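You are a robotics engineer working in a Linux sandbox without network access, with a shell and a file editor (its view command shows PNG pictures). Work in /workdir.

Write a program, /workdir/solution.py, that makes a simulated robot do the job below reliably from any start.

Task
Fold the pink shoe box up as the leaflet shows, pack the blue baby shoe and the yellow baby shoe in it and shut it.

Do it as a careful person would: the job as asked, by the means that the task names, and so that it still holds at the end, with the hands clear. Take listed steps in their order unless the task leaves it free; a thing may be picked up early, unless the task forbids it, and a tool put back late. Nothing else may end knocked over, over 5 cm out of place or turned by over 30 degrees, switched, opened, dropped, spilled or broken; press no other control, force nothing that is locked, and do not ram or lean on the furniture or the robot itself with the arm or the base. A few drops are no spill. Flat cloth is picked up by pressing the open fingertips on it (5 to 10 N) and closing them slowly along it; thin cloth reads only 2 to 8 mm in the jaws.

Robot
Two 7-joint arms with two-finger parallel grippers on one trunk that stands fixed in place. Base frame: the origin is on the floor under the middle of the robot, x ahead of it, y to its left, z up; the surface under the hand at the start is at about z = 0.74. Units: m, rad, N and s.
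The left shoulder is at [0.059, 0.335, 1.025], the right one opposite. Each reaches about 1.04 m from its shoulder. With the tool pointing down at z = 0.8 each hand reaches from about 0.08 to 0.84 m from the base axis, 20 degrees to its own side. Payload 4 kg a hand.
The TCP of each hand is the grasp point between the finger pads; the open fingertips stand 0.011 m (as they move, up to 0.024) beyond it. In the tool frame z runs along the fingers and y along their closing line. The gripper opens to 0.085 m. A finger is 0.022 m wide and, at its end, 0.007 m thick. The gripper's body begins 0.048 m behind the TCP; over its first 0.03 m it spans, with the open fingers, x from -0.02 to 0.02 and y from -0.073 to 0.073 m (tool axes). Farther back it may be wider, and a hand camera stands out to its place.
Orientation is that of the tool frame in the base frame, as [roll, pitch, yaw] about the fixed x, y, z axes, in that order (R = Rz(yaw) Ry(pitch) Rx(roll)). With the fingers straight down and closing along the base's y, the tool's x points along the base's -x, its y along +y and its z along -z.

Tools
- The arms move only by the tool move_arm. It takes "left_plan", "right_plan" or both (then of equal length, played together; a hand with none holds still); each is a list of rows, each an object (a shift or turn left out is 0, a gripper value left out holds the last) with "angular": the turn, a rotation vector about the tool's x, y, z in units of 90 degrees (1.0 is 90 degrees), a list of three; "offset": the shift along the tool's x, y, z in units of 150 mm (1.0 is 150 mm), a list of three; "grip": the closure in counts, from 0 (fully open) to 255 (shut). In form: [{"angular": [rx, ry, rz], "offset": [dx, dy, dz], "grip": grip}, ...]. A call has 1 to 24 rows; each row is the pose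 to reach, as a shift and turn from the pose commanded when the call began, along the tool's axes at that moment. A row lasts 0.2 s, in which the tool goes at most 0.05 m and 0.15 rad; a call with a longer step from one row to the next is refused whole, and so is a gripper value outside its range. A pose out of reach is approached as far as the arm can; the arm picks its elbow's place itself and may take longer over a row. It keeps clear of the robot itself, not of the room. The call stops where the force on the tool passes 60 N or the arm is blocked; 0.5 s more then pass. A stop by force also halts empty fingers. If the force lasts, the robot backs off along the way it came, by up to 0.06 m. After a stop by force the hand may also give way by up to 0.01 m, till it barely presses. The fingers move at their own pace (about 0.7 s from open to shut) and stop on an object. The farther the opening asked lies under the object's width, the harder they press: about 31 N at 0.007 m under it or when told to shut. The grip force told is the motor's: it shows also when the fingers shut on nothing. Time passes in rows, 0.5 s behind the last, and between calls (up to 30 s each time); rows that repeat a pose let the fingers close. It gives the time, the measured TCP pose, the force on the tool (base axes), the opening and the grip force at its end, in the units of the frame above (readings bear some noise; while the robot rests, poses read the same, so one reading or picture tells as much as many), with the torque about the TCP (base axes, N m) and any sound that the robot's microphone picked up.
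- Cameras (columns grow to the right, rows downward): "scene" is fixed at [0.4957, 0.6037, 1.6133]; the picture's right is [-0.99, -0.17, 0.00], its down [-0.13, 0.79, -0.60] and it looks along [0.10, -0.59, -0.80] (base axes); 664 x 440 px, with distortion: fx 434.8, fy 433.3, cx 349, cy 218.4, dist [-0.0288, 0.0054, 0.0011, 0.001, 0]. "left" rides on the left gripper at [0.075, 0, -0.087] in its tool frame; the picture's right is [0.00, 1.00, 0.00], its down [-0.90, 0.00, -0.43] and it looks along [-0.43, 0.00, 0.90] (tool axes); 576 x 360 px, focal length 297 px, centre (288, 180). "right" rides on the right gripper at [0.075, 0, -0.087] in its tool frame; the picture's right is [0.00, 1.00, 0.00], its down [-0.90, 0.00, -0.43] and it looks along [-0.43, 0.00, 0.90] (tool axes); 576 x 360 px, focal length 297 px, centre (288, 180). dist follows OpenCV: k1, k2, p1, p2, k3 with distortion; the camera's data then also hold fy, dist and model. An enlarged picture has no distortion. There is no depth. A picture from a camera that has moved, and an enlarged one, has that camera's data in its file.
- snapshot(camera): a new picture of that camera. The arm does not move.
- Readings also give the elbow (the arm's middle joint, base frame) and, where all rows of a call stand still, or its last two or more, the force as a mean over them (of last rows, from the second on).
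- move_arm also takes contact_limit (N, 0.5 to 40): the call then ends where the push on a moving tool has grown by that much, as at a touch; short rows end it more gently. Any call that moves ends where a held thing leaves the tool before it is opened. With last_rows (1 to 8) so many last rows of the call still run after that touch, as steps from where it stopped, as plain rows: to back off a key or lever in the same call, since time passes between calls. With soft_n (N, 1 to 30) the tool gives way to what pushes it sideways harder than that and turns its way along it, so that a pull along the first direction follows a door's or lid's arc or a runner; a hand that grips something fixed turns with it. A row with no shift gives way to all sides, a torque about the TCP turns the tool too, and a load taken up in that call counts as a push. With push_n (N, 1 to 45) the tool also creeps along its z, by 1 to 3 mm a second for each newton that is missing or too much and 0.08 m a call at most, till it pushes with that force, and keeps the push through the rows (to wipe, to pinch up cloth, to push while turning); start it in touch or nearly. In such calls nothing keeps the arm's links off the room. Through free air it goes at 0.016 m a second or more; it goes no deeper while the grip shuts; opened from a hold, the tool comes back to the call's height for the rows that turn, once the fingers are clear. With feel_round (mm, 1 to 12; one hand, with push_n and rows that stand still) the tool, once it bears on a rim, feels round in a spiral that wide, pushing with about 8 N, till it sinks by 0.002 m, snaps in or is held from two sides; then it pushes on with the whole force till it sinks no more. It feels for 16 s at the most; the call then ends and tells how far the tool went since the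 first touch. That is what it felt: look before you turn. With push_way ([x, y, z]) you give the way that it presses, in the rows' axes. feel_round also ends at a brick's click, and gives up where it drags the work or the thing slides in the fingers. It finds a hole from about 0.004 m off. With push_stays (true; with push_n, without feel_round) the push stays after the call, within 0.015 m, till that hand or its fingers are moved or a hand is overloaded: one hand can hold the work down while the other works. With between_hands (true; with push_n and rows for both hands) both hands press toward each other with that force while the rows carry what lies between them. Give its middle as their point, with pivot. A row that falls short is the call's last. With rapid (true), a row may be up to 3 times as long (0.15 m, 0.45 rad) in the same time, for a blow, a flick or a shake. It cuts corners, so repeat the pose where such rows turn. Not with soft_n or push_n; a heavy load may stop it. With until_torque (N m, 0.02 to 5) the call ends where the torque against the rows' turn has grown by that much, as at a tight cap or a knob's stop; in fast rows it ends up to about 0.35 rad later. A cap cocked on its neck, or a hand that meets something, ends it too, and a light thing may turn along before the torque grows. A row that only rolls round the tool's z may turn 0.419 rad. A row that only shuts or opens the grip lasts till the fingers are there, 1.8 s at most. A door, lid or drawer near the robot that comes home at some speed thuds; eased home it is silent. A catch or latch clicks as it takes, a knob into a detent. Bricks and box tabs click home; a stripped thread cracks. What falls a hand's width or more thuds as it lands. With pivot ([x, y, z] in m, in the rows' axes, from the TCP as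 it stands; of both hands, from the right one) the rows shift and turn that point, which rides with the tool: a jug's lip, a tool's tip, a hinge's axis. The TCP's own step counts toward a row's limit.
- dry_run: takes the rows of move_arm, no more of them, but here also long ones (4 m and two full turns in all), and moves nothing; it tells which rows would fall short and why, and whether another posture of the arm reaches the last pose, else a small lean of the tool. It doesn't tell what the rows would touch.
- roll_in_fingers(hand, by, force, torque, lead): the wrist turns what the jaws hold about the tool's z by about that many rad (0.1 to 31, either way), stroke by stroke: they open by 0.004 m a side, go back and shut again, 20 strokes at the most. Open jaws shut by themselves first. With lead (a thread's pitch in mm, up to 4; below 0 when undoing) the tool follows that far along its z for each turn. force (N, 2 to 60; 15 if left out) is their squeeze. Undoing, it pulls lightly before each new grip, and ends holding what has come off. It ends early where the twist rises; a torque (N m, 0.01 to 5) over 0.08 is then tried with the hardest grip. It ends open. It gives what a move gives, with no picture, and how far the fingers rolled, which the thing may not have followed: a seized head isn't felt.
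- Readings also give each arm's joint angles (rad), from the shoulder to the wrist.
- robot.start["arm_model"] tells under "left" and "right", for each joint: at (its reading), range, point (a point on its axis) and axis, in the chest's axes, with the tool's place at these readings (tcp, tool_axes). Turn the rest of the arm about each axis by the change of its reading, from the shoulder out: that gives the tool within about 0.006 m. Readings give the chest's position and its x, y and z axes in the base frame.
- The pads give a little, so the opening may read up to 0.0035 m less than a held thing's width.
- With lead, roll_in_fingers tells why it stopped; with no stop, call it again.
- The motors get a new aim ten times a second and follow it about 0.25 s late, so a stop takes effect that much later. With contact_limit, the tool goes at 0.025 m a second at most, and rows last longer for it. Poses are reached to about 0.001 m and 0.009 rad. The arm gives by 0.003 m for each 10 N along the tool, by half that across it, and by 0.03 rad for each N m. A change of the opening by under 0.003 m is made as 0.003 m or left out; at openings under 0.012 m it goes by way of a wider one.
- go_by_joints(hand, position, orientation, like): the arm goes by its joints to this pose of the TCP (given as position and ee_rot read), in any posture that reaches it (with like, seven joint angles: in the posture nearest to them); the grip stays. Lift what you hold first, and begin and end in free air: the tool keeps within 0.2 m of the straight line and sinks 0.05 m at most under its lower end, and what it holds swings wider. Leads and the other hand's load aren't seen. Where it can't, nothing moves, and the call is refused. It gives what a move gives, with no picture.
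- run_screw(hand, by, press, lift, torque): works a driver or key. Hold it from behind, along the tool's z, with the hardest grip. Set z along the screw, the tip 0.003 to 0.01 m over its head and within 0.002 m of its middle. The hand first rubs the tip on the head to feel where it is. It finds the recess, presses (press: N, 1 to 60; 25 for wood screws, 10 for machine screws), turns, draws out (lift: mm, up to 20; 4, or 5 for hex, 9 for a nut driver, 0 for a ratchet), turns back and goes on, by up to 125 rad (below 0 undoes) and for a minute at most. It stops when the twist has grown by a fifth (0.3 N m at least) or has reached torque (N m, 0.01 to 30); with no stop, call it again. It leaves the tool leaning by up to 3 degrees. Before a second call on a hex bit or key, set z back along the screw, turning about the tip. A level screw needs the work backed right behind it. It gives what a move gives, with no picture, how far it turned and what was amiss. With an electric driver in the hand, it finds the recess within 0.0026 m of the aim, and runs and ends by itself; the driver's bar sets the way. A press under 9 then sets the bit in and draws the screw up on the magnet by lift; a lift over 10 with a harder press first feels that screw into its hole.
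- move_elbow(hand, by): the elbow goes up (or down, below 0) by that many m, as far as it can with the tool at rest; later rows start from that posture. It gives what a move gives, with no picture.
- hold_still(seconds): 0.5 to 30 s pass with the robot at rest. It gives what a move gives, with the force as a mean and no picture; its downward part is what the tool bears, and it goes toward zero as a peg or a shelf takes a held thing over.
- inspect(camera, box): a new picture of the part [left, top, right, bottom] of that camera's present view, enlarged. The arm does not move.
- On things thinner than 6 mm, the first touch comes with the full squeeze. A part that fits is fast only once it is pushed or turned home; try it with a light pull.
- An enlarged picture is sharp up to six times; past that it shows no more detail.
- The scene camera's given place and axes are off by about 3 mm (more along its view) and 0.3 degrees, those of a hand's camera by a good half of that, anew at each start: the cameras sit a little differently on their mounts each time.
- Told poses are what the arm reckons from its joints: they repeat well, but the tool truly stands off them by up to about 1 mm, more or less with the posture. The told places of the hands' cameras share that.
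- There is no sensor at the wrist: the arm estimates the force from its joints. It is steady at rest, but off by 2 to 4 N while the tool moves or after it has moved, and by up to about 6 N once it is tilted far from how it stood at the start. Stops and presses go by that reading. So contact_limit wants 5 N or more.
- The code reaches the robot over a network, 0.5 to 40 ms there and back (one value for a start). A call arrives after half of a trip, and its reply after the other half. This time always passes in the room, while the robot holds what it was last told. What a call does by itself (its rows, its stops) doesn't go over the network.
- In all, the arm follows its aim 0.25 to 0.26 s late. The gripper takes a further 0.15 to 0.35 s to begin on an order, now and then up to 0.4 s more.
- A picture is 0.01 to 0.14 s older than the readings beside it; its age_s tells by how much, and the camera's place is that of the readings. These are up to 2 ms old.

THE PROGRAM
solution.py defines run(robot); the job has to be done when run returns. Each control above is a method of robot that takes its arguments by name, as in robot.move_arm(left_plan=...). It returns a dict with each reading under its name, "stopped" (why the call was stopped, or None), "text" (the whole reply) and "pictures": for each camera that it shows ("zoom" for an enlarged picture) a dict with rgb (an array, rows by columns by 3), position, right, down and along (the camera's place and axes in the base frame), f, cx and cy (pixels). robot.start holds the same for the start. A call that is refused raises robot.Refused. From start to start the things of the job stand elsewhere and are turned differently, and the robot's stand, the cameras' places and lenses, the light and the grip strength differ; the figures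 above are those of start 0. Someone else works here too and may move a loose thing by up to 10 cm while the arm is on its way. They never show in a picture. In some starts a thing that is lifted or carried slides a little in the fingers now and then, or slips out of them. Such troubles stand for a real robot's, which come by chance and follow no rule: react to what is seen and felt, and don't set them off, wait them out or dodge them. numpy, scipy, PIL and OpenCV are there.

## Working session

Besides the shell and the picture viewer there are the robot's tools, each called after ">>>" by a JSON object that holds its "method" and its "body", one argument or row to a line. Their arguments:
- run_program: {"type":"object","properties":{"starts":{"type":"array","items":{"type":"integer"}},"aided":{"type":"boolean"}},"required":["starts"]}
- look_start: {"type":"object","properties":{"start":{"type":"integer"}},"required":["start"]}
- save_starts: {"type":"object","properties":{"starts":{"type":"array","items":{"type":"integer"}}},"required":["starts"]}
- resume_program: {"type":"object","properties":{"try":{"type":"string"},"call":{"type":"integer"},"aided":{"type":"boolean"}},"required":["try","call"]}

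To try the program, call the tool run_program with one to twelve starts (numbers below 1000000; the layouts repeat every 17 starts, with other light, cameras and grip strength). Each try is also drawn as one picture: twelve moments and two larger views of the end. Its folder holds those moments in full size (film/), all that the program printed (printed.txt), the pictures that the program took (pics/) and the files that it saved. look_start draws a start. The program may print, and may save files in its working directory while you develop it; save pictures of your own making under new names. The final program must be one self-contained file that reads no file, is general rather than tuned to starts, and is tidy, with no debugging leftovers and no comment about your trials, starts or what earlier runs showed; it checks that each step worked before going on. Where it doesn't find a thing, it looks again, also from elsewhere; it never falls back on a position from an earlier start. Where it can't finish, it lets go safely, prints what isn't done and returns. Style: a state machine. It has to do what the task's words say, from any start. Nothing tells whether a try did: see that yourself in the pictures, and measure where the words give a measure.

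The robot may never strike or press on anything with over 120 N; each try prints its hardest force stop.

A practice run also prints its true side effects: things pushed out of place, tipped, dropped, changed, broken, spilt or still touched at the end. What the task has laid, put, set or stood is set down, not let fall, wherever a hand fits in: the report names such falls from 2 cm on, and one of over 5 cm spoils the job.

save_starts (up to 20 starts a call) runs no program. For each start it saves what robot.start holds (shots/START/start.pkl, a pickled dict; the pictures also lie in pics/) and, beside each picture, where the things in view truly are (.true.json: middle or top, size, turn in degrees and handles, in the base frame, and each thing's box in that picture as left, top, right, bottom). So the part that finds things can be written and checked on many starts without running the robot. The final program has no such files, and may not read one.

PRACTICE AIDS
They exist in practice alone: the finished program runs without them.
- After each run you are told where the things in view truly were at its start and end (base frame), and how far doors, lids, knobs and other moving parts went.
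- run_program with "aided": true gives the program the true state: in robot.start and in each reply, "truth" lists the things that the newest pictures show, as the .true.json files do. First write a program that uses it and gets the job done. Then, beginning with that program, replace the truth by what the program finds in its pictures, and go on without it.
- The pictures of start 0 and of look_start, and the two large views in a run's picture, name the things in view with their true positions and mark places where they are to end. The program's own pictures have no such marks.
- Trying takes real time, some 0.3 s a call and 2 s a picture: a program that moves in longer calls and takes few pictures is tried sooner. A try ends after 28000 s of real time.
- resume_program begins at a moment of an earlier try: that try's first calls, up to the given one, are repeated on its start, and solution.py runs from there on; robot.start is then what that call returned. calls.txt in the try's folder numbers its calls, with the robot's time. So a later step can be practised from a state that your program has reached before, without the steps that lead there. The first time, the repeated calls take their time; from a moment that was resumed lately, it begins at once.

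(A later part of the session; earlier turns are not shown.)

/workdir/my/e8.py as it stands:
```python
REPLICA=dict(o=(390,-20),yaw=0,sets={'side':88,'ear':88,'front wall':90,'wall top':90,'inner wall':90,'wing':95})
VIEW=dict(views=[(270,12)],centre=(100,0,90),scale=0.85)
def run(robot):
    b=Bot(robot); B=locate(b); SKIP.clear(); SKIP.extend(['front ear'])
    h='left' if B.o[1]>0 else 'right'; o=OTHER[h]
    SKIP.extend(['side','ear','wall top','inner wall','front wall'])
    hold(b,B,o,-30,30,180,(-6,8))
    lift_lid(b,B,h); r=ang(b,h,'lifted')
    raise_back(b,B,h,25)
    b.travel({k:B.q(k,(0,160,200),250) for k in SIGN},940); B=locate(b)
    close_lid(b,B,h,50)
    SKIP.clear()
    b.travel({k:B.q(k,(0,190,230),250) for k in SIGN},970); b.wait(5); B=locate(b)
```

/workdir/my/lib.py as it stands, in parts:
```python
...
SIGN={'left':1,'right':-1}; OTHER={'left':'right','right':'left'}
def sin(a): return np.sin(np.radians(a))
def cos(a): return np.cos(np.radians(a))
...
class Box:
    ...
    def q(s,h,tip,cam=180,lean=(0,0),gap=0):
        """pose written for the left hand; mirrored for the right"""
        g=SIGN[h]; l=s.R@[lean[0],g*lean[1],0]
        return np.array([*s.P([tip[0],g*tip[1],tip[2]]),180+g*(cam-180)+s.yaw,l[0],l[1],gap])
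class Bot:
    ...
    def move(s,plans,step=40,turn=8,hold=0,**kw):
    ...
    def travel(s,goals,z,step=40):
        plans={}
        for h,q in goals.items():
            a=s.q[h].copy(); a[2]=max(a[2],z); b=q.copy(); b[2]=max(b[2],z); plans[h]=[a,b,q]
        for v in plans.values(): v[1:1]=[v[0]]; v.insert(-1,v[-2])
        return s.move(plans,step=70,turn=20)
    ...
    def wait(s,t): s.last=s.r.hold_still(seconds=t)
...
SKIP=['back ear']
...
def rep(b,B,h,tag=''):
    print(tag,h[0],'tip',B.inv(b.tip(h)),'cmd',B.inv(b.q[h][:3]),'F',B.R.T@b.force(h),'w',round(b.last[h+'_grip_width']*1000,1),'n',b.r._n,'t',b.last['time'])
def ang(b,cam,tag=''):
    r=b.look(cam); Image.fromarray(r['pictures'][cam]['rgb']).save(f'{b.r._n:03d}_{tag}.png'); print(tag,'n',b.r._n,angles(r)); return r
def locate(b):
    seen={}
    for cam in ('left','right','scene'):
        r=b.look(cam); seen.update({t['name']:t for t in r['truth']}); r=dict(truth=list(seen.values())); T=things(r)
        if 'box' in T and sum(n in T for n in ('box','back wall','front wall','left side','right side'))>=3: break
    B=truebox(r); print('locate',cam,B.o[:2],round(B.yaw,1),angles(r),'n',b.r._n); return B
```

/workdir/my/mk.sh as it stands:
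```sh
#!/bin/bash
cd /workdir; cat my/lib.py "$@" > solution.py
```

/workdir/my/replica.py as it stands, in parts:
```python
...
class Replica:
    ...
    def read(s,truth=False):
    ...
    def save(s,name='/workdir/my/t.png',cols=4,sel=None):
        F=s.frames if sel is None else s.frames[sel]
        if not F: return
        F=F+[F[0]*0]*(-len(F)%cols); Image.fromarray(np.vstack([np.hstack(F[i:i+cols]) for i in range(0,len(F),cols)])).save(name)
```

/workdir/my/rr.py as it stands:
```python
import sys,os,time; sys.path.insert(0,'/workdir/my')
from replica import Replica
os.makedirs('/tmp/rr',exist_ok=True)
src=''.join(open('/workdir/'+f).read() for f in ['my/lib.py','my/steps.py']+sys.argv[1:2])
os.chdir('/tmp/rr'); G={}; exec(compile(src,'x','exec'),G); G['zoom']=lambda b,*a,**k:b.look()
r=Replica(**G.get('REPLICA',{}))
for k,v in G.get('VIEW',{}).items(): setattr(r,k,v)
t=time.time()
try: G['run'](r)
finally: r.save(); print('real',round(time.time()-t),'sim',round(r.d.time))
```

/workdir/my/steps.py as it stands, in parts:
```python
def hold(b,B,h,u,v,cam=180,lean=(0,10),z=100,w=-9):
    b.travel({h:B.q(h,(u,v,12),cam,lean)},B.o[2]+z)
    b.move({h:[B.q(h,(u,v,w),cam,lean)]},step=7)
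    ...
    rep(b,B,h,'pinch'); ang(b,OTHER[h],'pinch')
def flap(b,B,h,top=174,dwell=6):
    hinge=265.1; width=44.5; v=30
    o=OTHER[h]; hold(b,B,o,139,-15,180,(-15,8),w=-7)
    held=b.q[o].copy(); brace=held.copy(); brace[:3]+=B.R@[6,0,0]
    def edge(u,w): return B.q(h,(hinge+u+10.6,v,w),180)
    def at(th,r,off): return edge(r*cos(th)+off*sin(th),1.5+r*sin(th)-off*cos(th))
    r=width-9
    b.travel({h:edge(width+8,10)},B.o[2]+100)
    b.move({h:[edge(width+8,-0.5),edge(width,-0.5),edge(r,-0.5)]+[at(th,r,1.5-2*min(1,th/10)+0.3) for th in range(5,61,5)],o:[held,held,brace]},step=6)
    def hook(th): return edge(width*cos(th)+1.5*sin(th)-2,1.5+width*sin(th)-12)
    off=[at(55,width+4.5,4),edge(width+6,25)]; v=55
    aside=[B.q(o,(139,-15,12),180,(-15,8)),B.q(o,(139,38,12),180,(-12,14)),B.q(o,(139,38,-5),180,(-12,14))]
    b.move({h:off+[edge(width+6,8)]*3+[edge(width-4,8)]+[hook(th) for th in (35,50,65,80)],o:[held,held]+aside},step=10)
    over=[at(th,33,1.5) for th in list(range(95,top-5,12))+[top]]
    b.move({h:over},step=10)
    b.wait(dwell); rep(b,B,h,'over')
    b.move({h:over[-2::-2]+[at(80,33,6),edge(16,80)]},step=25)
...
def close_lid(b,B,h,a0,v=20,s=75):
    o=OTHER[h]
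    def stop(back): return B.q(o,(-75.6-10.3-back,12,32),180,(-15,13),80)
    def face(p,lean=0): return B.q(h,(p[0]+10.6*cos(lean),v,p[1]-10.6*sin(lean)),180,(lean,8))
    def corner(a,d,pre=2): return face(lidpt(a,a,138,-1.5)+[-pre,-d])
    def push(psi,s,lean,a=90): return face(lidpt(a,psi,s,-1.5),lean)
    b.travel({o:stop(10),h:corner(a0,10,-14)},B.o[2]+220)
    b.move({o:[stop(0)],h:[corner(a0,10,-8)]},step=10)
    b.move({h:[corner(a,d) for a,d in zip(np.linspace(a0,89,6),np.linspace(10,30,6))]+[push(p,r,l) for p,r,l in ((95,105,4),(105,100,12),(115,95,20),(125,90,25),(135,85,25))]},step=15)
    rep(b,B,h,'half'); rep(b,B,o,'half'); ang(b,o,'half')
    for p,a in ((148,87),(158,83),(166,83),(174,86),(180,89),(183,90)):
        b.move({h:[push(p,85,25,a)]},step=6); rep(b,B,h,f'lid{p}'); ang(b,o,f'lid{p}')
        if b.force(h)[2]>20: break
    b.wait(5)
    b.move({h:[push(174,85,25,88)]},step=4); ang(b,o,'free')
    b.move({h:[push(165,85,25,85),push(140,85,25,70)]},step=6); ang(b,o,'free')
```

>>> {"method": "resume_program", "body": {
  "try": "027_start0",
  "call": 117,
  "aided": true
}}

```text
start 0: the program ran to its end; ended at 332 s after 40 calls; force stops 0; side effects: none; picture: runs/028_start0/film.png
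truly, at the start (base frame, m): pink shoe box middle [0.545, -0.054, 0.741], turned -51.0 degrees; blue baby shoe middle [0.525, 0.328, 0.755], turned 90.0 degrees; pink shoe box inside top [0.546, -0.053, 0.743], turned -51.0 degrees; yellow baby shoe middle [0.461, -0.306, 0.755], turned 69.0 degrees; pink shoe box left back ear middle [0.546, 0.105, 0.741], turned to 0.0 degrees (shut 90.0, open 0.0); pink shoe box left lid wing middle [0.631, 0.158, 0.741], turned to 0.0 degrees (shut 90.0, open 0.0); pink shoe box left side middle [0.468, 0.042, 0.741], turned to 0.0 degrees (shut 90.0, open 0.0); pink shoe box right front ear middle [0.544, -0.213, 0.741], turned to -0.0 degrees (shut 90.0, open 0.0); pink shoe box back wall middle [0.624, 0.009, 0.741], turned to -0.0 degrees (shut 90.0, open 0.0); pink shoe box lid middle [0.698, 0.069, 0.741], turned to 0.0 degrees (shut 90.0, open 0.0); pink shoe box inner wall middle [0.42, -0.154, 0.741], turned to 0.0 degrees (shut 90.0, open 0.0); pink shoe box wall top middle [0.443, -0.136, 0.741], turned to -0.0 degrees (shut 90.0, open 0.0); pink shoe box front wall middle [0.466, -0.117, 0.741], turned to -0.0 degrees (shut 90.0, open 0.0); pink shoe box left front ear middle [0.39, -0.02, 0.741], turned to -0.0 degrees (shut 90.0, open 0.0); pink shoe box right side middle [0.622, -0.15, 0.741], turned to 0.0 degrees (shut 90.0, open 0.0); pink shoe box lid flap middle [0.77, 0.125, 0.741], turned to 0.0 degrees (shut 90.0, open 0.0)
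truly, at the end (base frame, m): pink shoe box middle [0.391, -0.022, 0.741], turned -93.0 degrees; blue baby shoe middle [0.525, 0.328, 0.755], turned 90.0 degrees; pink shoe box inside top [0.393, -0.022, 0.743], turned -93.0 degrees; yellow baby shoe middle [0.461, -0.306, 0.755], turned 69.0 degrees; pink shoe box left side middle [0.396, 0.075, 0.768], turned to 89.6 degrees (shut 90.0, open 0.0); pink shoe box right side middle [0.387, -0.118, 0.768], turned to 89.6 degrees (shut 90.0, open 0.0); pink shoe box right lid wing middle [0.548, -0.121, 0.834], turned to 90.3 degrees (shut 90.0, open 0.0); pink shoe box left lid wing middle [0.556, 0.061, 0.834], turned to 94.8 degrees (shut 90.0, open 0.0); pink shoe box right back ear middle [0.461, -0.092, 0.768], turned to 85.6 degrees (shut 90.0, open 0.0); pink shoe box left back ear middle [0.467, 0.042, 0.768], turned to 85.6 degrees (shut 90.0, open 0.0); pink shoe box wall top middle [0.32, -0.019, 0.794], turned to 93.7 degrees (shut 90.0, open 0.0); pink shoe box inner wall middle [0.324, -0.019, 0.768], turned to 85.5 degrees (shut 90.0, open 0.0); pink shoe box front wall middle [0.317, -0.018, 0.768], turned to 89.5 degrees (shut 90.0, open 0.0); pink shoe box lid flap middle [0.599, -0.031, 0.873], turned to 102.3 degrees (shut 90.0, open 0.0); pink shoe box lid middle [0.562, -0.029, 0.816], turned to 0.1 degrees (shut 90.0, open 0.0); pink shoe box back wall middle [0.486, -0.026, 0.758], turned to 37.7 degrees (shut 90.0, open 0.0)
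truly, parts that move: pink shoe box left back ear turns from 90 (shut) to 0 (open) degrees: 0 at the start, 0 to 89.3 on the way, 85.6 at the end; pink shoe box left lid wing turns from 90 (shut) to 0 (open) degrees: 0 at the start, 0 to 94.9 on the way, 94.8 at the end; pink shoe box left side turns from 90 (shut) to 0 (open) degrees: 0 at the start, 0 to 89.7 on the way, 89.6 at the end; pink shoe box right front ear turns from 90 (shut) to 0 (open) degrees: -0 at the start, -0 to -0 on the way, -0 at the end; pink shoe box back wall turns from 90 (shut) to 0 (open) degrees: -0 at the start, -0.1 to 85.4 on the way, 37.7 at the end; pink shoe box lid turns from 90 (shut) to 0 (open) degrees: 0 at the start, -0.5 to 9.8 on the way, 0.1 at the end; pink shoe box inner wall turns from 90 (shut) to 0 (open) degrees: 0 at the start, 0 to 85.5 on the way, 85.5 at the end; pink shoe box wall top turns from 90 (shut) to 0 (open) degrees: -0 at the start, -0 to 94.5 on the way, 93.7 at the end
-91.4  21.4] cmd [209.1 -90.   21.5] F [ 1.2 -2.7  1.1] w 2.8 n 7 t 273.5
raised r tip [142.2 -90.6 120.3] cmd [141.5 -90.  120.2] F [ 2.6  0.6 -3.9] w 3.1 n 8 t 278.2
lifted n 10 back_wall=17 Llid_wing=95 lid_flap=102 Rlid_wing=90 | box [0.391, -0.021, 0.741] -91.0 tilt 0
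raised r tip [ 81.1 -45.4 168.1] cmd [ 80.9 -45.  167.5] F [2.4 0.6 0.4] w 0.0 n 13 t 292.4
raised n 14 back_wall=85 Llid_wing=95 lid=9 lid_flap=102 Rlid_wing=90 | box [0.39, -0.022, 0.741] -92.0 tilt 0
locate left [390.  -22.3] -1.8 Llid_wing=95 lid_flap=102 Rlid_wing=90 | box [0.39, -0.022, 0.741] -92.0 tilt 0 n 17
half r tip [ 25.6 -20.5 111.4] cmd [ 24.7 -20.  111.2] F [1.9 1.8 1.6] w 0.0 n 20 t 306.1
half l tip [-86.4  12.4  31.9] cmd [-85.9  12.   32. ] F [-0.9 -1.8 -1.5] w 79.5 n 20 t 306.1
half n 21 back_wall=39 Llid_wing=95 lid_flap=102 Rlid_wing=90 | box [0.391, -0.022, 0.741] -92.0 tilt 0
lid148 r tip [ 15.1 -20.1  96.5] cmd [ 15.2 -20.   96.3] F [1.1 1.  2.5] w 0.0 n 22 t 307.4
lid148 n 23 back_wall=39 Llid_wing=95 lid_flap=102 Rlid_wing=90 | box [0.391, -0.022, 0.741] -92.0 tilt 0
lid158 r tip [ 12.2 -19.9  83.3] cmd [ 11.9 -20.   82.9] F [0.7 0.8 2.7] w 0.0 n 24 t 308.6
lid158 n 25 back_wall=39 Llid_wing=95 lid_flap=102 Rlid_wing=90 | box [0.391, -0.022, 0.741] -92.0 tilt 0
lid166 r tip [  8.1 -20.6  71.5] cmd [  8.1 -20.   71.6] F [0.4 0.6 1.6] w 0.0 n 26 t 309.7
lid166 n 27 back_wall=39 Llid_wing=95 lid_flap=102 Rlid_wing=90 | box [0.391, -0.022, 0.741] -92.0 tilt 0
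lid174 r tip [  3.8 -20.7  60.6] cmd [  3.  -20.   60.3] F [-0.2  0.1  1.9] w 0.0 n 28 t 310.9
lid174 n 29 back_wall=39 Llid_wing=95 lid_flap=102 Rlid_wing=90 | box [0.391, -0.022, 0.741] -92.0 tilt 0
lid180 r tip [ -0.4 -20.3  51.7] cmd [ -0.4 -20.   51.5] F [-0.   0.5  1.7] w 0.0 n 30 t 312.0
lid180 n 31 back_wall=39 Llid_wing=95 lid_flap=102 Rlid_wing=90 | box [0.391, -0.022, 0.741] -92.0 tilt 0
lid183 r tip [ -0.8 -20.3  47.1] cmd [ -1.3 -20.   47.1] F [-0.2  0.3  2. ] w 0.0 n 32 t 312.9
lid183 n 33 back_wall=39 Llid_wing=95 lid_flap=102 Rlid_wing=90 | box [0.391, -0.022, 0.741] -92.0 tilt 0
free n 36 back_wall=39 Llid_wing=95 lid_flap=102 Rlid_wing=90 | box [0.391, -0.022, 0.741] -92.0 tilt 0
free n 38 back_wall=39 Llid_wing=95 lid_flap=102 Rlid_wing=90 | box [0.391, -0.022, 0.741] -92.0 tilt 0
locate left [391.2 -21.6] -2.7 back_wall=38 front_wall=90 inner_wall=86 Lback_ear=86 Llid_wing=95 Lside=90 lid_flap=102 Rback_ear=86 Rlid_wing=90 Rside=90 wall_top=94 | box [0.391, -0.022, 0.741] -93.0 tilt 0 n 41
```

```bash
cd /workdir && sed -i 's/close_lid(b,B,h,50)/close_lid(b,B,h,30)/; s/raise_back(b,B,h,25)/raise_back(b,B,h,15)/' my/e8.py my/e7.py && python3 - <<'E'
s=open('my/steps.py').read()
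s=s.replace("zip(np.linspace(a0,89,6),np.linspace(10,30,6))","zip(np.linspace(a0,89,8),np.linspace(12,30,8))")
open('my/steps.py','w').write(s)
E
my/mk.sh my/steps.py my/e8.py
```

```text
(no output)
```

>>> {"method": "resume_program", "body": {
  "try": "027_start0",
  "call": 117,
  "aided": true
}}

```text
start 0: the program ran to its end; ended at 334 s after 40 calls; force stops 0; side effects: none; picture: runs/029_start0/film.png
truly, at the start (base frame, m): pink shoe box middle [0.545, -0.054, 0.741], turned -51.0 degrees; blue baby shoe middle [0.525, 0.328, 0.755], turned 90.0 degrees; pink shoe box inside top [0.546, -0.053, 0.743], turned -51.0 degrees; yellow baby shoe middle [0.461, -0.306, 0.755], turned 69.0 degrees; pink shoe box left back ear middle [0.546, 0.105, 0.741], turned to 0.0 degrees (shut 90.0, open 0.0); pink shoe box left lid wing middle [0.631, 0.158, 0.741], turned to 0.0 degrees (shut 90.0, open 0.0); pink shoe box left side middle [0.468, 0.042, 0.741], turned to 0.0 degrees (shut 90.0, open 0.0); pink shoe box right front ear middle [0.544, -0.213, 0.741], turned to -0.0 degrees (shut 90.0, open 0.0); pink shoe box back wall middle [0.624, 0.009, 0.741], turned to -0.0 degrees (shut 90.0, open 0.0); pink shoe box lid middle [0.698, 0.069, 0.741], turned to 0.0 degrees (shut 90.0, open 0.0); pink shoe box inner wall middle [0.42, -0.154, 0.741], turned to 0.0 degrees (shut 90.0, open 0.0); pink shoe box wall top middle [0.443, -0.136, 0.741], turned to -0.0 degrees (shut 90.0, open 0.0); pink shoe box front wall middle [0.466, -0.117, 0.741], turned to -0.0 degrees (shut 90.0, open 0.0); pink shoe box left front ear middle [0.39, -0.02, 0.741], turned to -0.0 degrees (shut 90.0, open 0.0); pink shoe box right side middle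 [0.622, -0.15, 0.741], turned to 0.0 degrees (shut 90.0, open 0.0); pink shoe box lid flap middle [0.77, 0.125, 0.741], turned to 0.0 degrees (shut 90.0, open 0.0)
truly, at the end (base frame, m): pink shoe box middle [0.391, -0.022, 0.741], turned -94.0 degrees; blue baby shoe middle [0.525, 0.328, 0.755], turned 90.0 degrees; pink shoe box inside top [0.393, -0.022, 0.743], turned -94.0 degrees; yellow baby shoe middle [0.461, -0.306, 0.755], turned 69.0 degrees; pink shoe box right lid wing middle [0.45, -0.118, 0.846], turned to 90.3 degrees (shut 90.0, open 0.0); pink shoe box left lid wing middle [0.463, 0.064, 0.846], turned to 94.7 degrees (shut 90.0, open 0.0); pink shoe box lid flap middle [0.436, -0.025, 0.904], turned to 101.5 degrees (shut 90.0, open 0.0); pink shoe box right side middle [0.385, -0.118, 0.768], turned to 89.6 degrees (shut 90.0, open 0.0); pink shoe box left side middle [0.398, 0.075, 0.768], turned to 89.6 degrees (shut 90.0, open 0.0); pink shoe box lid middle [0.477, -0.028, 0.849], turned to 56.2 degrees (shut 90.0, open 0.0); pink shoe box right back ear middle [0.459, -0.094, 0.768], turned to 87.1 degrees (shut 90.0, open 0.0); pink shoe box left back ear middle [0.468, 0.041, 0.768], turned to 87.1 degrees (shut 90.0, open 0.0); pink shoe box wall top middle [0.32, -0.017, 0.794], turned to 93.7 degrees (shut 90.0, open 0.0); pink shoe box inner wall middle [0.324, -0.017, 0.768], turned to 85.5 degrees (shut 90.0, open 0.0); pink shoe box front wall middle [0.317, -0.016, 0.768], turned to 89.5 degrees (shut 90.0, open 0.0); pink shoe box back wall middle [0.482, -0.028, 0.762], turned to 51.8 degrees (shut 90.0, open 0.0)
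truly, parts that move: pink shoe box left back ear turns from 90 (shut) to 0 (open) degrees: 0 at the start, 0 to 90.1 on the way, 87.1 at the end; pink shoe box left lid wing turns from 90 (shut) to 0 (open) degrees: 0 at the start, 0 to 94.9 on the way, 94.7 at the end; pink shoe box left side turns from 90 (shut) to 0 (open) degrees: 0 at the start, 0 to 89.7 on the way, 89.6 at the end; pink shoe box right front ear turns from 90 (shut) to 0 (open) degrees: -0 at the start, -0 to -0 on the way, -0 at the end; pink shoe box back wall turns from 90 (shut) to 0 (open) degrees: -0 at the start, -0.1 to 90.5 on the way, 51.8 at the end; pink shoe box lid turns from 90 (shut) to 0 (open) degrees: 0 at the start, -0.5 to 92.9 on the way, 56.2 at the end; pink shoe box inner wall turns from 90 (shut) to 0 (open) degrees: 0 at the start, 0 to 85.5 on the way, 85.5 at the end; pink shoe box wall top turns from 90 (shut) to 0 (open) degrees: -0 at the start, -0 to 94.4 on the way, 93.7 at the end
5
raised r tip [142.2 -90.3 119.9] cmd [141.5 -90.  120.2] F [ 2.9  1.6 -2.5] w 2.8 n 8 t 278.3
lifted n 10 back_wall=17 Llid_wing=95 lid_flap=102 Rlid_wing=90 | box [0.391, -0.021, 0.741] -91.0 tilt 0
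raised r tip [ 80.9 -44.9 168.3] cmd [ 80.9 -45.  167.5] F [2.9 0.8 0.3] w 0.0 n 13 t 292.6
raised n 14 back_wall=86 Llid_wing=95 lid=9 lid_flap=102 Rlid_wing=90 | box [0.391, -0.022, 0.741] -91.0 tilt 0
locate left [391.  -20.8] -1.1 Llid_wing=95 lid_flap=102 Rlid_wing=90 | box [0.391, -0.021, 0.741] -91.0 tilt 0 n 17
half r tip [ 24.7 -20.1 112. ] cmd [ 24.7 -20.  111.2] F [1.6 1.5 4.2] w 0.0 n 20 t 307.3
half l tip [-86.   12.8  32.5] cmd [-85.9  12.   32. ] F [-0.1 -0.4  0.2] w 80.1 n 20 t 307.3
half n 21 back_wall=90 Llid_wing=95 lid=44 lid_flap=102 Rlid_wing=90 | box [0.392, -0.022, 0.741] -93.0 tilt 0
lid148 r tip [ 15.7 -20.3  96.9] cmd [ 15.2 -20.   96.3] F [1.3 0.9 4.4] w 0.0 n 22 t 308.6
lid148 n 23 back_wall=90 Llid_wing=95 lid=56 lid_flap=102 Rlid_wing=90 | box [0.392, -0.022, 0.741] -93.0 tilt 0
lid158 r tip [ 12.  -20.3  83.7] cmd [ 11.9 -20.   82.9] F [-0.   0.8  4.2] w 0.0 n 24 t 309.9
lid158 n 25 back_wall=90 Llid_wing=95 lid=66 lid_flap=102 Rlid_wing=90 | box [0.392, -0.022, 0.741] -93.0 tilt 0
lid166 r tip [  8.9 -20.3  72.6] cmd [  8.1 -20.   71.6] F [0.7 0.9 4.5] w 0.0 n 26 t 310.9
lid166 n 27 back_wall=90 Llid_wing=95 lid=77 lid_flap=102 Rlid_wing=90 | box [0.392, -0.022, 0.741] -93.0 tilt 0
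lid174 r tip [  2.9 -20.   60.9] cmd [  3.  -20.   60.3] F [1.3 0.9 3.3] w 0.0 n 28 t 312.2
lid174 n 29 back_wall=90 Llid_wing=95 lid=89 lid_flap=102 Rlid_wing=90 | box [0.392, -0.022, 0.741] -93.0 tilt 0
lid180 r tip [  2.  -20.3  56.5] cmd [ -0.4 -20.   51.5] F [ 3.  -2.2 12.3] w 0.0 n 30 t 313.2
lid180 n 31 back_wall=90 Llid_wing=95 lid=93 lid_flap=102 Rlid_wing=90 | box [0.392, -0.022, 0.741] -93.0 tilt 0
lid183 r tip [  1.9 -20.3  56.2] cmd [ -1.3 -20.   47.1] F [ 3.1 -3.7 21.3] w 0.0 n 32 t 314.1
lid183 n 33 back_wall=90 Llid_wing=95 lid=93 lid_flap=102 Rlid_wing=90 | box [0.392, -0.022, 0.741] -93.0 tilt 0
free n 36 back_wall=90 Llid_wing=95 lid=90 lid_flap=102 Rlid_wing=90 | box [0.392, -0.022, 0.741] -93.0 tilt 0
free n 38 back_wall=80 Llid_wing=95 lid=57 lid_flap=102 Rlid_wing=90 | box [0.392, -0.022, 0.741] -93.0 tilt 0
locate left [391.2 -21.6] -4.0 back_wall=52 front_wall=90 inner_wall=86 Lback_ear=87 Llid_wing=95 Lside=90 lid=56 lid_flap=102 Rback_ear=87 Rlid_wing=90 Rside=90 wall_top=94 | box [0.391, -0.022, 0.741] -94.0 tilt 0 n 41
```

```bash
cd /workdir
python3 - <<'E'
s=open('my/steps.py').read()
s=s[:s.index('def flap(')]
s+='''def flap(b,B,h,top=100,dwell=1):
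    hinge=265.1; width=44.5; v=30
    o=OTHER[h]; hold(b,B,o,139,-15,180,(-15,8),w=-7)
    held=b.q[o].copy(); brace=held.copy(); brace[:3]+=B.R@[6,0,0]
    def edge(u,w): return B.q(h,(hinge+u+10.6,v,w),180)
    def at(th,r,off): return edge(r*cos(th)+off*sin(th),1.5+r*sin(th)-off*cos(th))
    r=width-9
    b.travel({h:edge(width+8,10)},B.o[2]+100)
    b.move({h:[edge(width+8,-0.5),edge(width,-0.5),edge(r,-0.5)]+[at(th,r,1.5-2*min(1,th/10)+0.3) for th in range(5,61,5)],o:[held,held,brace]},step=6)
    def hook(th): return edge(width*cos(th)+1.5*sin(th)-2,1.5+width*sin(th)-12)
    off=[at(55,width+4.5,4),edge(width+6,25)]; v=60
    b.move({h:off+[edge(width+6,8),edge(width-4,8)]+[hook(th) for th in (35,50,65,80)]+[at(top,33,1.5)],o:[held]},step=10)
    b.wait(dwell); rep(b,B,h,'over'); ang(b,h,'flap')
    b.move({h:[hook(70),hook(45),edge(38,60)]},step=25)
def lidpt(a,psi,s,n=0):
    # point s along the lid from its hinge and n toward its inner side; a: back wall angle, psi: lid direction
    return np.array([74.1+53*cos(a)+s*cos(psi)-n*sin(psi),1.5+53*sin(a)+s*sin(psi)+n*cos(psi)])
def lift_lid(b,B,h,top=84,lean=24):
    def at(a,gap,back=0):
        p=lidpt(a,a,80+back*sin(lean),18+back*cos(lean))
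        return B.q(h,(p[0],90.3-back*0.06,p[1]),180,(lean-a,-4),gap)
    b.travel({h:at(0,36,45)},B.o[2]+100)
    b.move({h:[at(0,36)]+[at(0,0)]*5},step=15); rep(b,B,h,'wing')
    b.move({h:[at(a,0) for a in np.linspace(0,top,13)]},step=25); b.wait(4); rep(b,B,h,'raised'); ang(b,OTHER[h],'raised')
    b.move({h:[at(a,0) for a in np.linspace(top,44,5)]+[at(44,36)]*4+[at(44,36,50)]},step=25)
def close_lid(b,B,h,a0=30,gap=84,tuck=26):
    o=OTHER[h]
    def along(lean): return np.array([cos(lean),-sin(lean)])
    def down(lean): return np.array([-sin(lean),-cos(lean)])
    def ball(c,lean):
        p=c+(gap/2+5)*along(lean)+8*down(lean); return B.q(h,(p[0],0,p[1]),270,(lean,0),gap)
    def corner(a,d,lean,pre=2): return ball(lidpt(a,a,138,-1.5)+(8-pre)*along(lean)+d*down(lean),lean)
    def push(psi,s,lean): return ball(lidpt(90,psi,s,-9.5),lean)
    def clamp(e):
        lean=e+8; p=np.array([75.6,42])-gap/2*along(lean); return B.q(h,(p[0],0,p[1]),270,(lean,0),gap)
    def face(u,w,lean): return B.q(o,(u-10.6*cos(lean),0,w-10.6*sin(lean)),180,(-lean,0),70)
    def stop(back): return face(-75.6-back,42,15)
    def fold(f):
        p=lidpt(90,180-tuck,138)+44.5*np.array([cos(180-tuck+f),sin(180-tuck+f)]); return face(p[0]-1,max(61,p[1]-12),6)
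    b.travel({o:stop(12),h:corner(a0,6,0,-14)},B.o[2]+220)
    b.move({o:[stop(0)],h:[corner(a0,6,0,-8)]},step=10)
    b.move({h:[corner(a,d,l) for a,d,l in zip(np.linspace(a0,72,6),np.linspace(6,18,6),np.linspace(0,14,6))]+[push(p,r,l) for p,r,l in ((90,110,24),(100,100,30),(110,92,34),(120,85,34))]},step=15)
    rep(b,B,h,'half'); rep(b,B,o,'half'); ang(b,o,'half')
    b.move({o:[face(-112,42,15),face(-112,80,6),face(-112,95,6)],h:[push(120,85,34),push(132,83,34),push(143,82,34),clamp(tuck)]},step=15)
    rep(b,B,h,'clamp'); ang(b,o,'clamp')
    b.move({o:[face(-100,95,6)]+[fold(f) for f in (40,50,60,70,80,90,98,104)]},step=8); rep(b,B,o,'tuck'); rep(b,B,h,'tuck'); ang(b,o,'tuck')
    b.move({h:[clamp(e) for e in (22,18,14,11)]},step=6); rep(b,B,o,'in'); rep(b,B,h,'in'); ang(b,o,'in')
    b.move({o:[face(-72,64,6),face(-100,70,6)]},step=10); ang(b,o,'in')
    for e in (4,0,-4):
        b.move({h:[clamp(e)]},step=5); rep(b,B,h,f'lid{e}'); ang(b,o,f'lid{e}')
    b.wait(8)
    up=b.q[h].copy(); up[:3]+=B.R@[6,0,10]; far=up+[0,0,50,0,0,0,0]
    b.move({h:[up,far]},step=6); ang(b,o,'free')
'''
open('my/steps.py','w').write(s)
E
cat > my/e7.py <<'E'
REPLICA=dict(o=(390,-20),yaw=0,sets={'side':88,'ear':88,'front wall':90,'wall top':90,'inner wall':90,'wing':95})
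VIEW=dict(views=[(270,8)],centre=(60,0,90),scale=1.05)
def run(robot):
    b=Bot(robot); B=locate(b); SKIP.clear(); SKIP.extend(['front ear'])
    h='left' if B.o[1]>0 else 'right'; o=OTHER[h]
    b.travel({h:B.q(h,(300,55,100),180),o:B.q(o,(137,30,100),180,(-15,15))},840)
    SKIP.extend(['side','ear','wall top','inner wall','front wall'])
    flap(b,B,h)
    h,o=o,h
    b.travel({h:B.q(h,(212,100,120),180),o:B.q(o,(-30,30,100),180,(-6,8))},840); B=locate(b)
    hold(b,B,o,-30,30,180,(-6,8))
    lift_lid(b,B,h)
    b.travel({k:B.q(k,(0,160,220),250) for k in SIGN},960); B=locate(b)
    close_lid(b,B,o)
    SKIP.clear()
    b.travel({k:B.q(k,(0,190,200),250) for k in SIGN},900); b.wait(5); B=locate(b)
E
python3 my/rr.py my/e7.py 2>&1 | cut -c1-200
```

```text
   [click]
locate left [390. -20.] 0.0 front_wall=90 inner_wall=90 Lfront_ear=88 Llid_wing=95 Lside=88 Rfront_ear=88 Rlid_wing=95 Rside=88 wall_top=90 | box [0.39, -0.02, 0.742] -90.0 tilt 0 n 1
over r tip [274.3 -60.2  34.5] cmd [271.4 -60.   34.3] F [ 3.7 -0.3  0.5] w 0 n 8 t 16.2
flap n 9 Llid_wing=95 lid_flap=88 Rlid_wing=95 | box [0.386, -0.018, 0.741] -90.7 tilt 0
     . 11 NEAR left outerm/right cam:15 NEAR left outerm/right palm:-2
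locate left [386.1 -18.3] -0.7 Llid_wing=95 lid_flap=47 Rlid_wing=95 | box [0.386, -0.018, 0.741] -90.7 tilt 0 n 12
     . 16 Lpadp>left lid wing:35 Lpadm>left lid wing:38
wing l tip [208.   89.   19.5] cmd [207.1  90.3  19.5] F [ 1.2 -1.6  0.1] w 2.6 n 16 t 26.8
     . 17 Lpadm>left lid wing:36
     . 18 Lpadp>left lid wing:35 Lpadm>left lid wing:35
raised l tip [ 71.1  90.4 135.7] cmd [ 70.1  90.3 135.7] F [1.2 0.3 0.3] w 3.0 n 18 t 33.9
raised n 19 back_wall=79 Llid_wing=93 lid=5 lid_flap=48 Rlid_wing=95 | box [0.385, -0.018, 0.741] -90.1 tilt 0
locate left [387.9 -19.2] -2.1 back_wall=41 Llid_wing=95 lid_flap=48 Rlid_wing=95 | box [0.388, -0.019, 0.741] -92.1 tilt 0 n 22
     . 25 Routerm>lid flap:0 Rknuckm>lid flap:2 Rbackm>lid:3
half r tip [ 75.4  -0.1 100.8] cmd [74.3 -0.  99.9] F [ 1.4 -0.2  1.9] w 84.0 n 25 t 49.0
half l tip [-86.3  -0.   39.4] cmd [-85.8  -0.   39.3] F [-0.7 -0.   0.4] w 70.0 n 25 t 49.0
half n 26 back_wall=91 Llid_wing=95 lid=27 lid_flap=48 Rlid_wing=95 | box [0.387, -0.019, 0.741] -92.1 tilt 0
clamp r tip [41.5 -0.5 66.4] cmd [40.8 -0.  65.5] F [ 1.  -0.7  2. ] w 84.0 n 27 t 51.5
clamp n 28 back_wall=90 Llid_wing=95 lid=62 lid_flap=48 Rlid_wing=95 | box [0.386, -0.02, 0.741] -91.8 tilt 0
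tuck l tip [-74.7   0.3  59.2] cmd [-70.7   0.   59.9] F [-5.1  0.4 -1.7] w 70.0 n 29 t 54.0
tuck r tip [44.6 -0.2 67.7] cmd [40.8 -0.  65.5] F [ 5.  -0.3  5.2] w 83.9 n 29 t 54.0
tuck n 30 back_wall=87 Llid_wing=95 lid=65 lid_flap=94 Rlid_wing=95 | box [0.386, -0.02, 0.741] -92.0 tilt 0
     . 31 Linnerp>lid flap:2 Linnerm>lid flap:1 NEAR left pod/right outerm:26
in l tip [-75.6   0.1  58.3] cmd [-70.7   0.   59.9] F [-6.2  0.1 -3.8] w 70.0 n 31 t 55.3
in r tip [40.3 -0.3 59.2] cmd [35.9  0.  55.7] F [ 5.9 -0.4  8.3] w 83.7 n 31 t 55.3
in n 32 back_wall=88 Llid_wing=95 lid=79 lid_flap=96 Rlid_wing=95 | box [0.386, -0.021, 0.741] -92.1 tilt 0
     . 33 NEAR left pod/right outerm:0
in n 34 back_wall=87 Llid_wing=95 lid=82 lid_flap=92 Rlid_wing=95 | box [0.382, -0.021, 0.741] -92.1 tilt 0
lid4 r tip [35.5 -0.5 51.7] cmd [34.5 -0.  50.7] F [ 1.3 -0.6  2.4] w 83.9 n 35 t 57.7
lid4 n 36 back_wall=87 Llid_wing=95 lid=89 lid_flap=89 Rlid_wing=95 | box [0.382, -0.021, 0.741] -92.0 tilt 0
lid0 r tip [34.9 -0.4 48.7] cmd [34.   0.  47.8] F [ 1.2 -0.6  2.1] w 83.9 n 37 t 58.4
lid0 n 38 back_wall=87 Llid_wing=95 lid=93 lid_flap=85 Rlid_wing=95 | box [0.381, -0.021, 0.741] -92.0 tilt 0
lid-4 r tip [35.1 -1.1 48.4] cmd [33.7  0.  44.9] F [ 1.9 -1.4  8. ] w 83.9 n 39 t 59.1
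lid-4 n 40 back_wall=88 Llid_wing=95 lid=95 lid_flap=83 Rlid_wing=95 | box [0.382, -0.022, 0.741] -92.0 tilt 0
free n 43 back_wall=88 Llid_wing=95 lid=95 lid_flap=83 Rlid_wing=95 | box [0.387, -0.028, 0.741] -92.0 tilt 0
     . 44 NEAR left outerm/right outerm:26 NEAR left outerm/right cam:27
locate left [387.4 -28. ] -2.1 back_wall=87 front_wall=90 inner_wall=90 Lback_ear=90 Lfront_ear=90 Llid_wing=95 Lside=91 lid=94 lid_flap=84 Rback_ear=90 Rfront_ear=90 Rlid_wing=95 Rside=91 wall_top=90
real 11 sim 77
```

View /workdir/my/t.png

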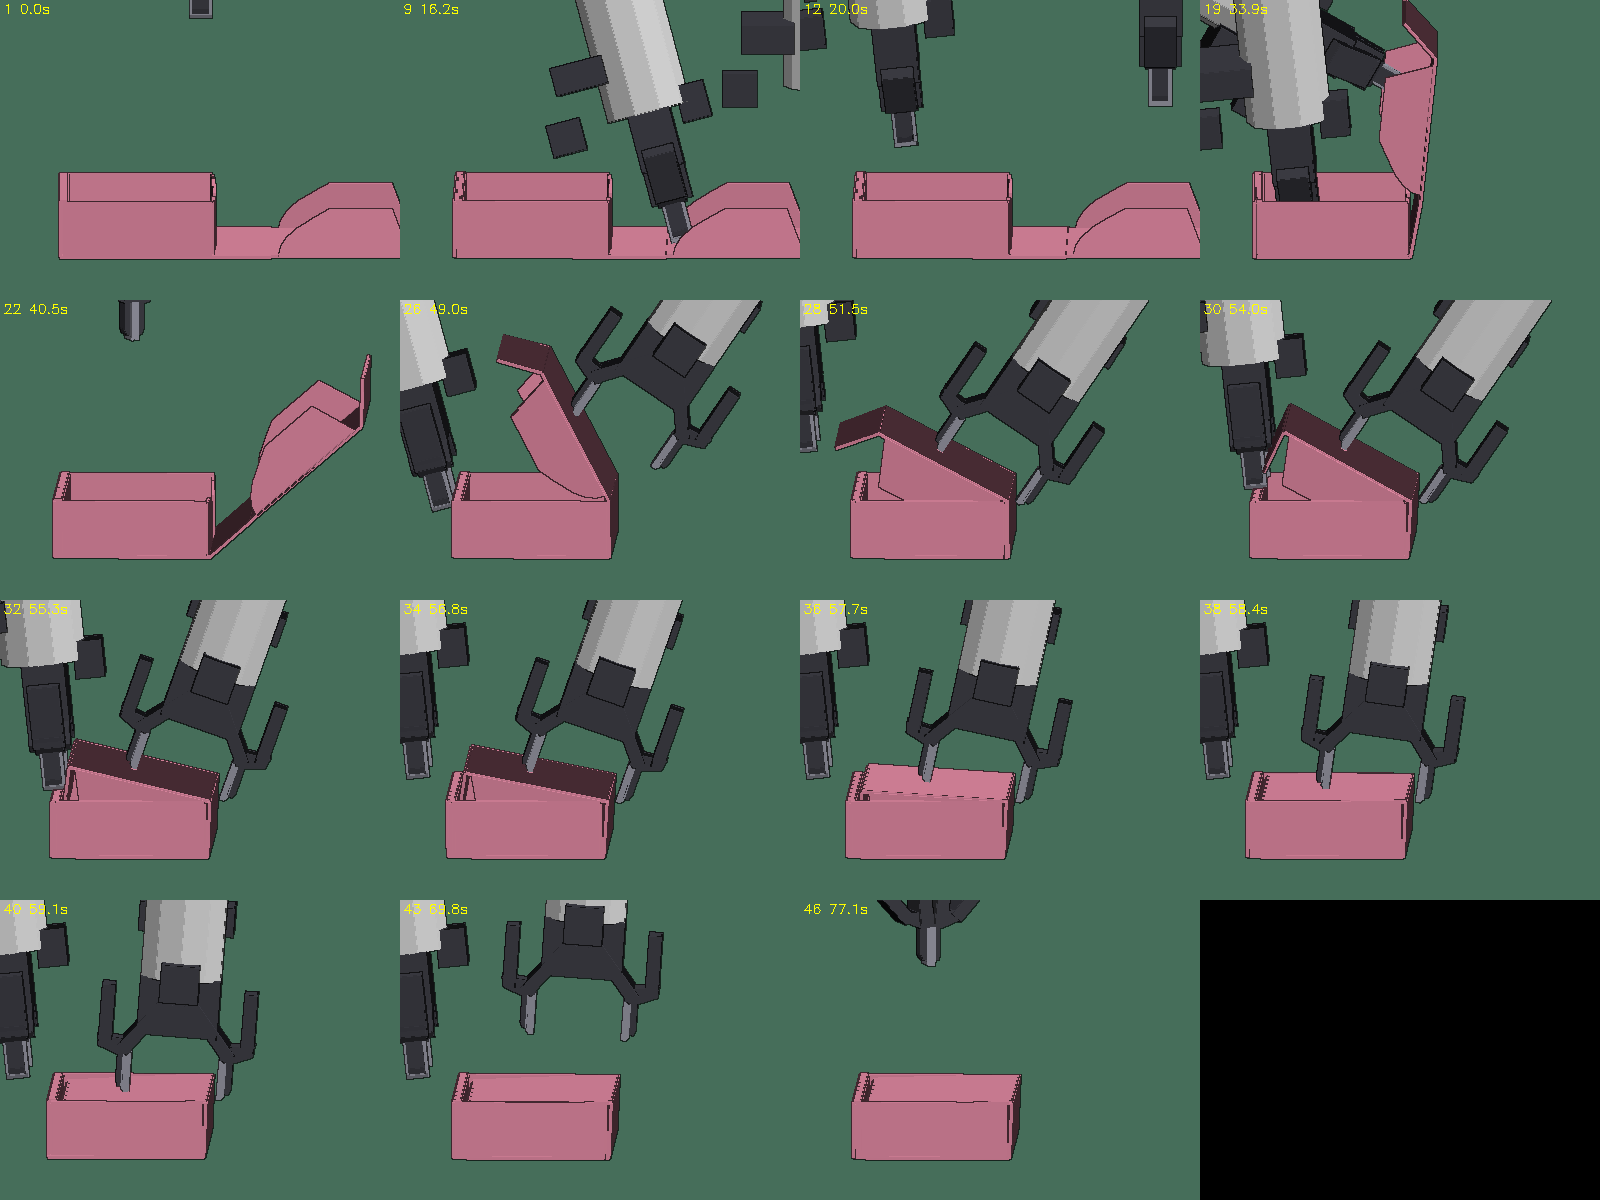

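```bash
cd /workdir && python3 - <<'E'
import json,glob,numpy as np
from PIL import Image
out=[]
for s in range(17):
    for cam in ('left','right'):
        f=glob.glob(f'shots/{s}/pics/*_{cam}.png')[0]
        T=json.load(open(f.replace('.png','.true.json')))
        T=T if isinstance(T,list) else T.get('things',T)
        for t in T:
            if 'baby shoe' in t['name']:
                if not out: print(t)
                l,tp,r,bt=t['box']
                if l>5 and tp>5 and r<570 and bt<300:
                    cx,cy=(l+r)//2,(tp+bt)//2
                    out.append(np.array(Image.open(f).convert('RGB').crop((cx-75,cy-75,cx+75,cy+75)).resize((375,375),Image.BICUBIC)))
print(len(out)); out=out[:8]; out+= [out[0]*0]*(-len(out)%4)
Image.fromarray(np.vstack([np.hstack(out[i:i+4]) for i in range(0,len(out),4)])).save('my/t.png')
E
```

```text
{'name': 'blue baby shoe', 'centre': [0.525, 0.328, 0.755], 'size': [0.105, 0.048, 0.031], 'yaw': 90.0, 'tilt': 0, 'foot_top_z': [0.74, 0.771], 'box': [379, 100, 483, 147]}Traceback (most recent call last):
  File "<stdin>", line 12, in <module>
KeyError: 'box'
```

View /workdir/my/t.png

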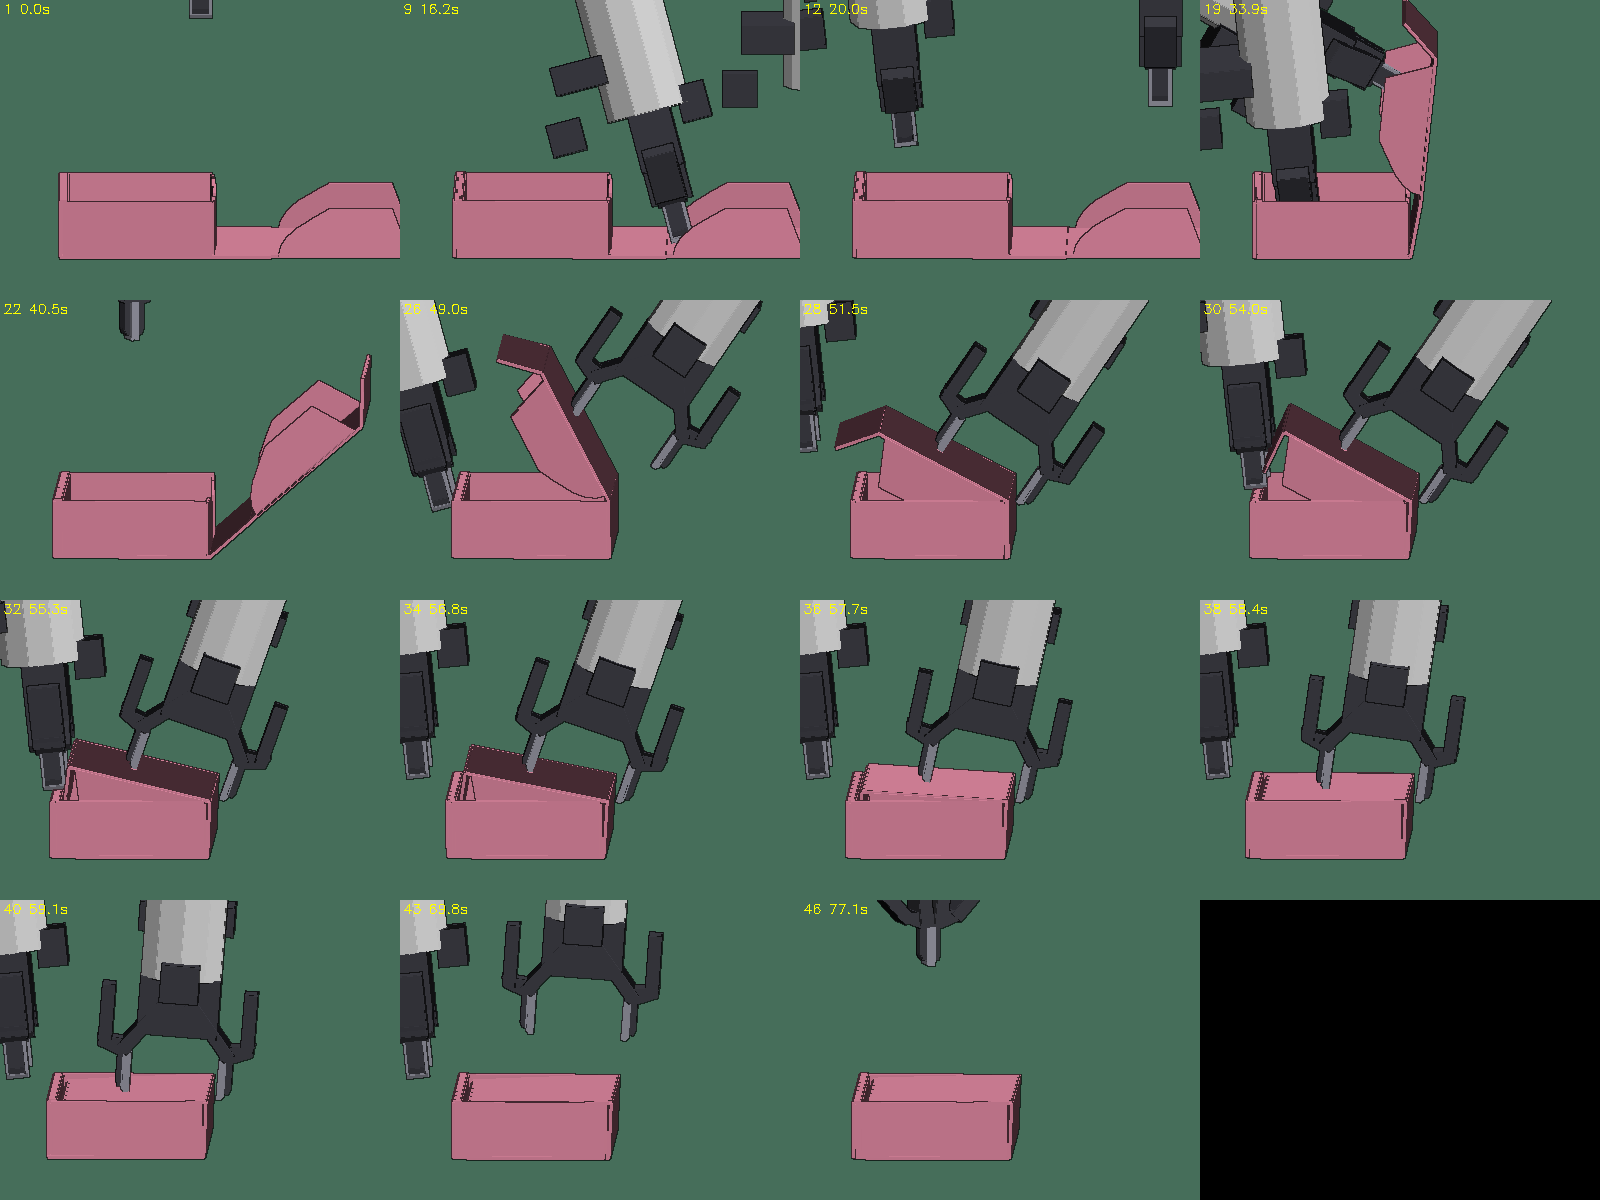

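```bash
cd /workdir && python3 - <<'E'
import json,glob,numpy as np
from PIL import Image
out=[]
for s in range(17):
    for cam in ('left','right'):
        f=glob.glob(f'shots/{s}/pics/*_{cam}.png')[0]
        T=json.load(open(f.replace('.png','.true.json')))
        T=T if isinstance(T,list) else T.get('things',T)
        for t in T:
            if 'baby shoe' in t['name'] and 'box' in t:
                l,tp,r,bt=t['box']
                if l>5 and tp>5 and r<570 and bt<260:
                    cx,cy=(l+r)//2,(tp+bt)//2
                    out.append(np.array(Image.open(f).convert('RGB').crop((cx-70,cy-70,cx+70,cy+70)).resize((280,280),Image.BICUBIC)))
print(len(out)); out=out[:10]; out+= [out[0]*0]*(-len(out)%5)
Image.fromarray(np.vstack([np.hstack(out[i:i+5]) for i in range(0,len(out),5)])).save('my/u.png')
E
```

```text
22
```

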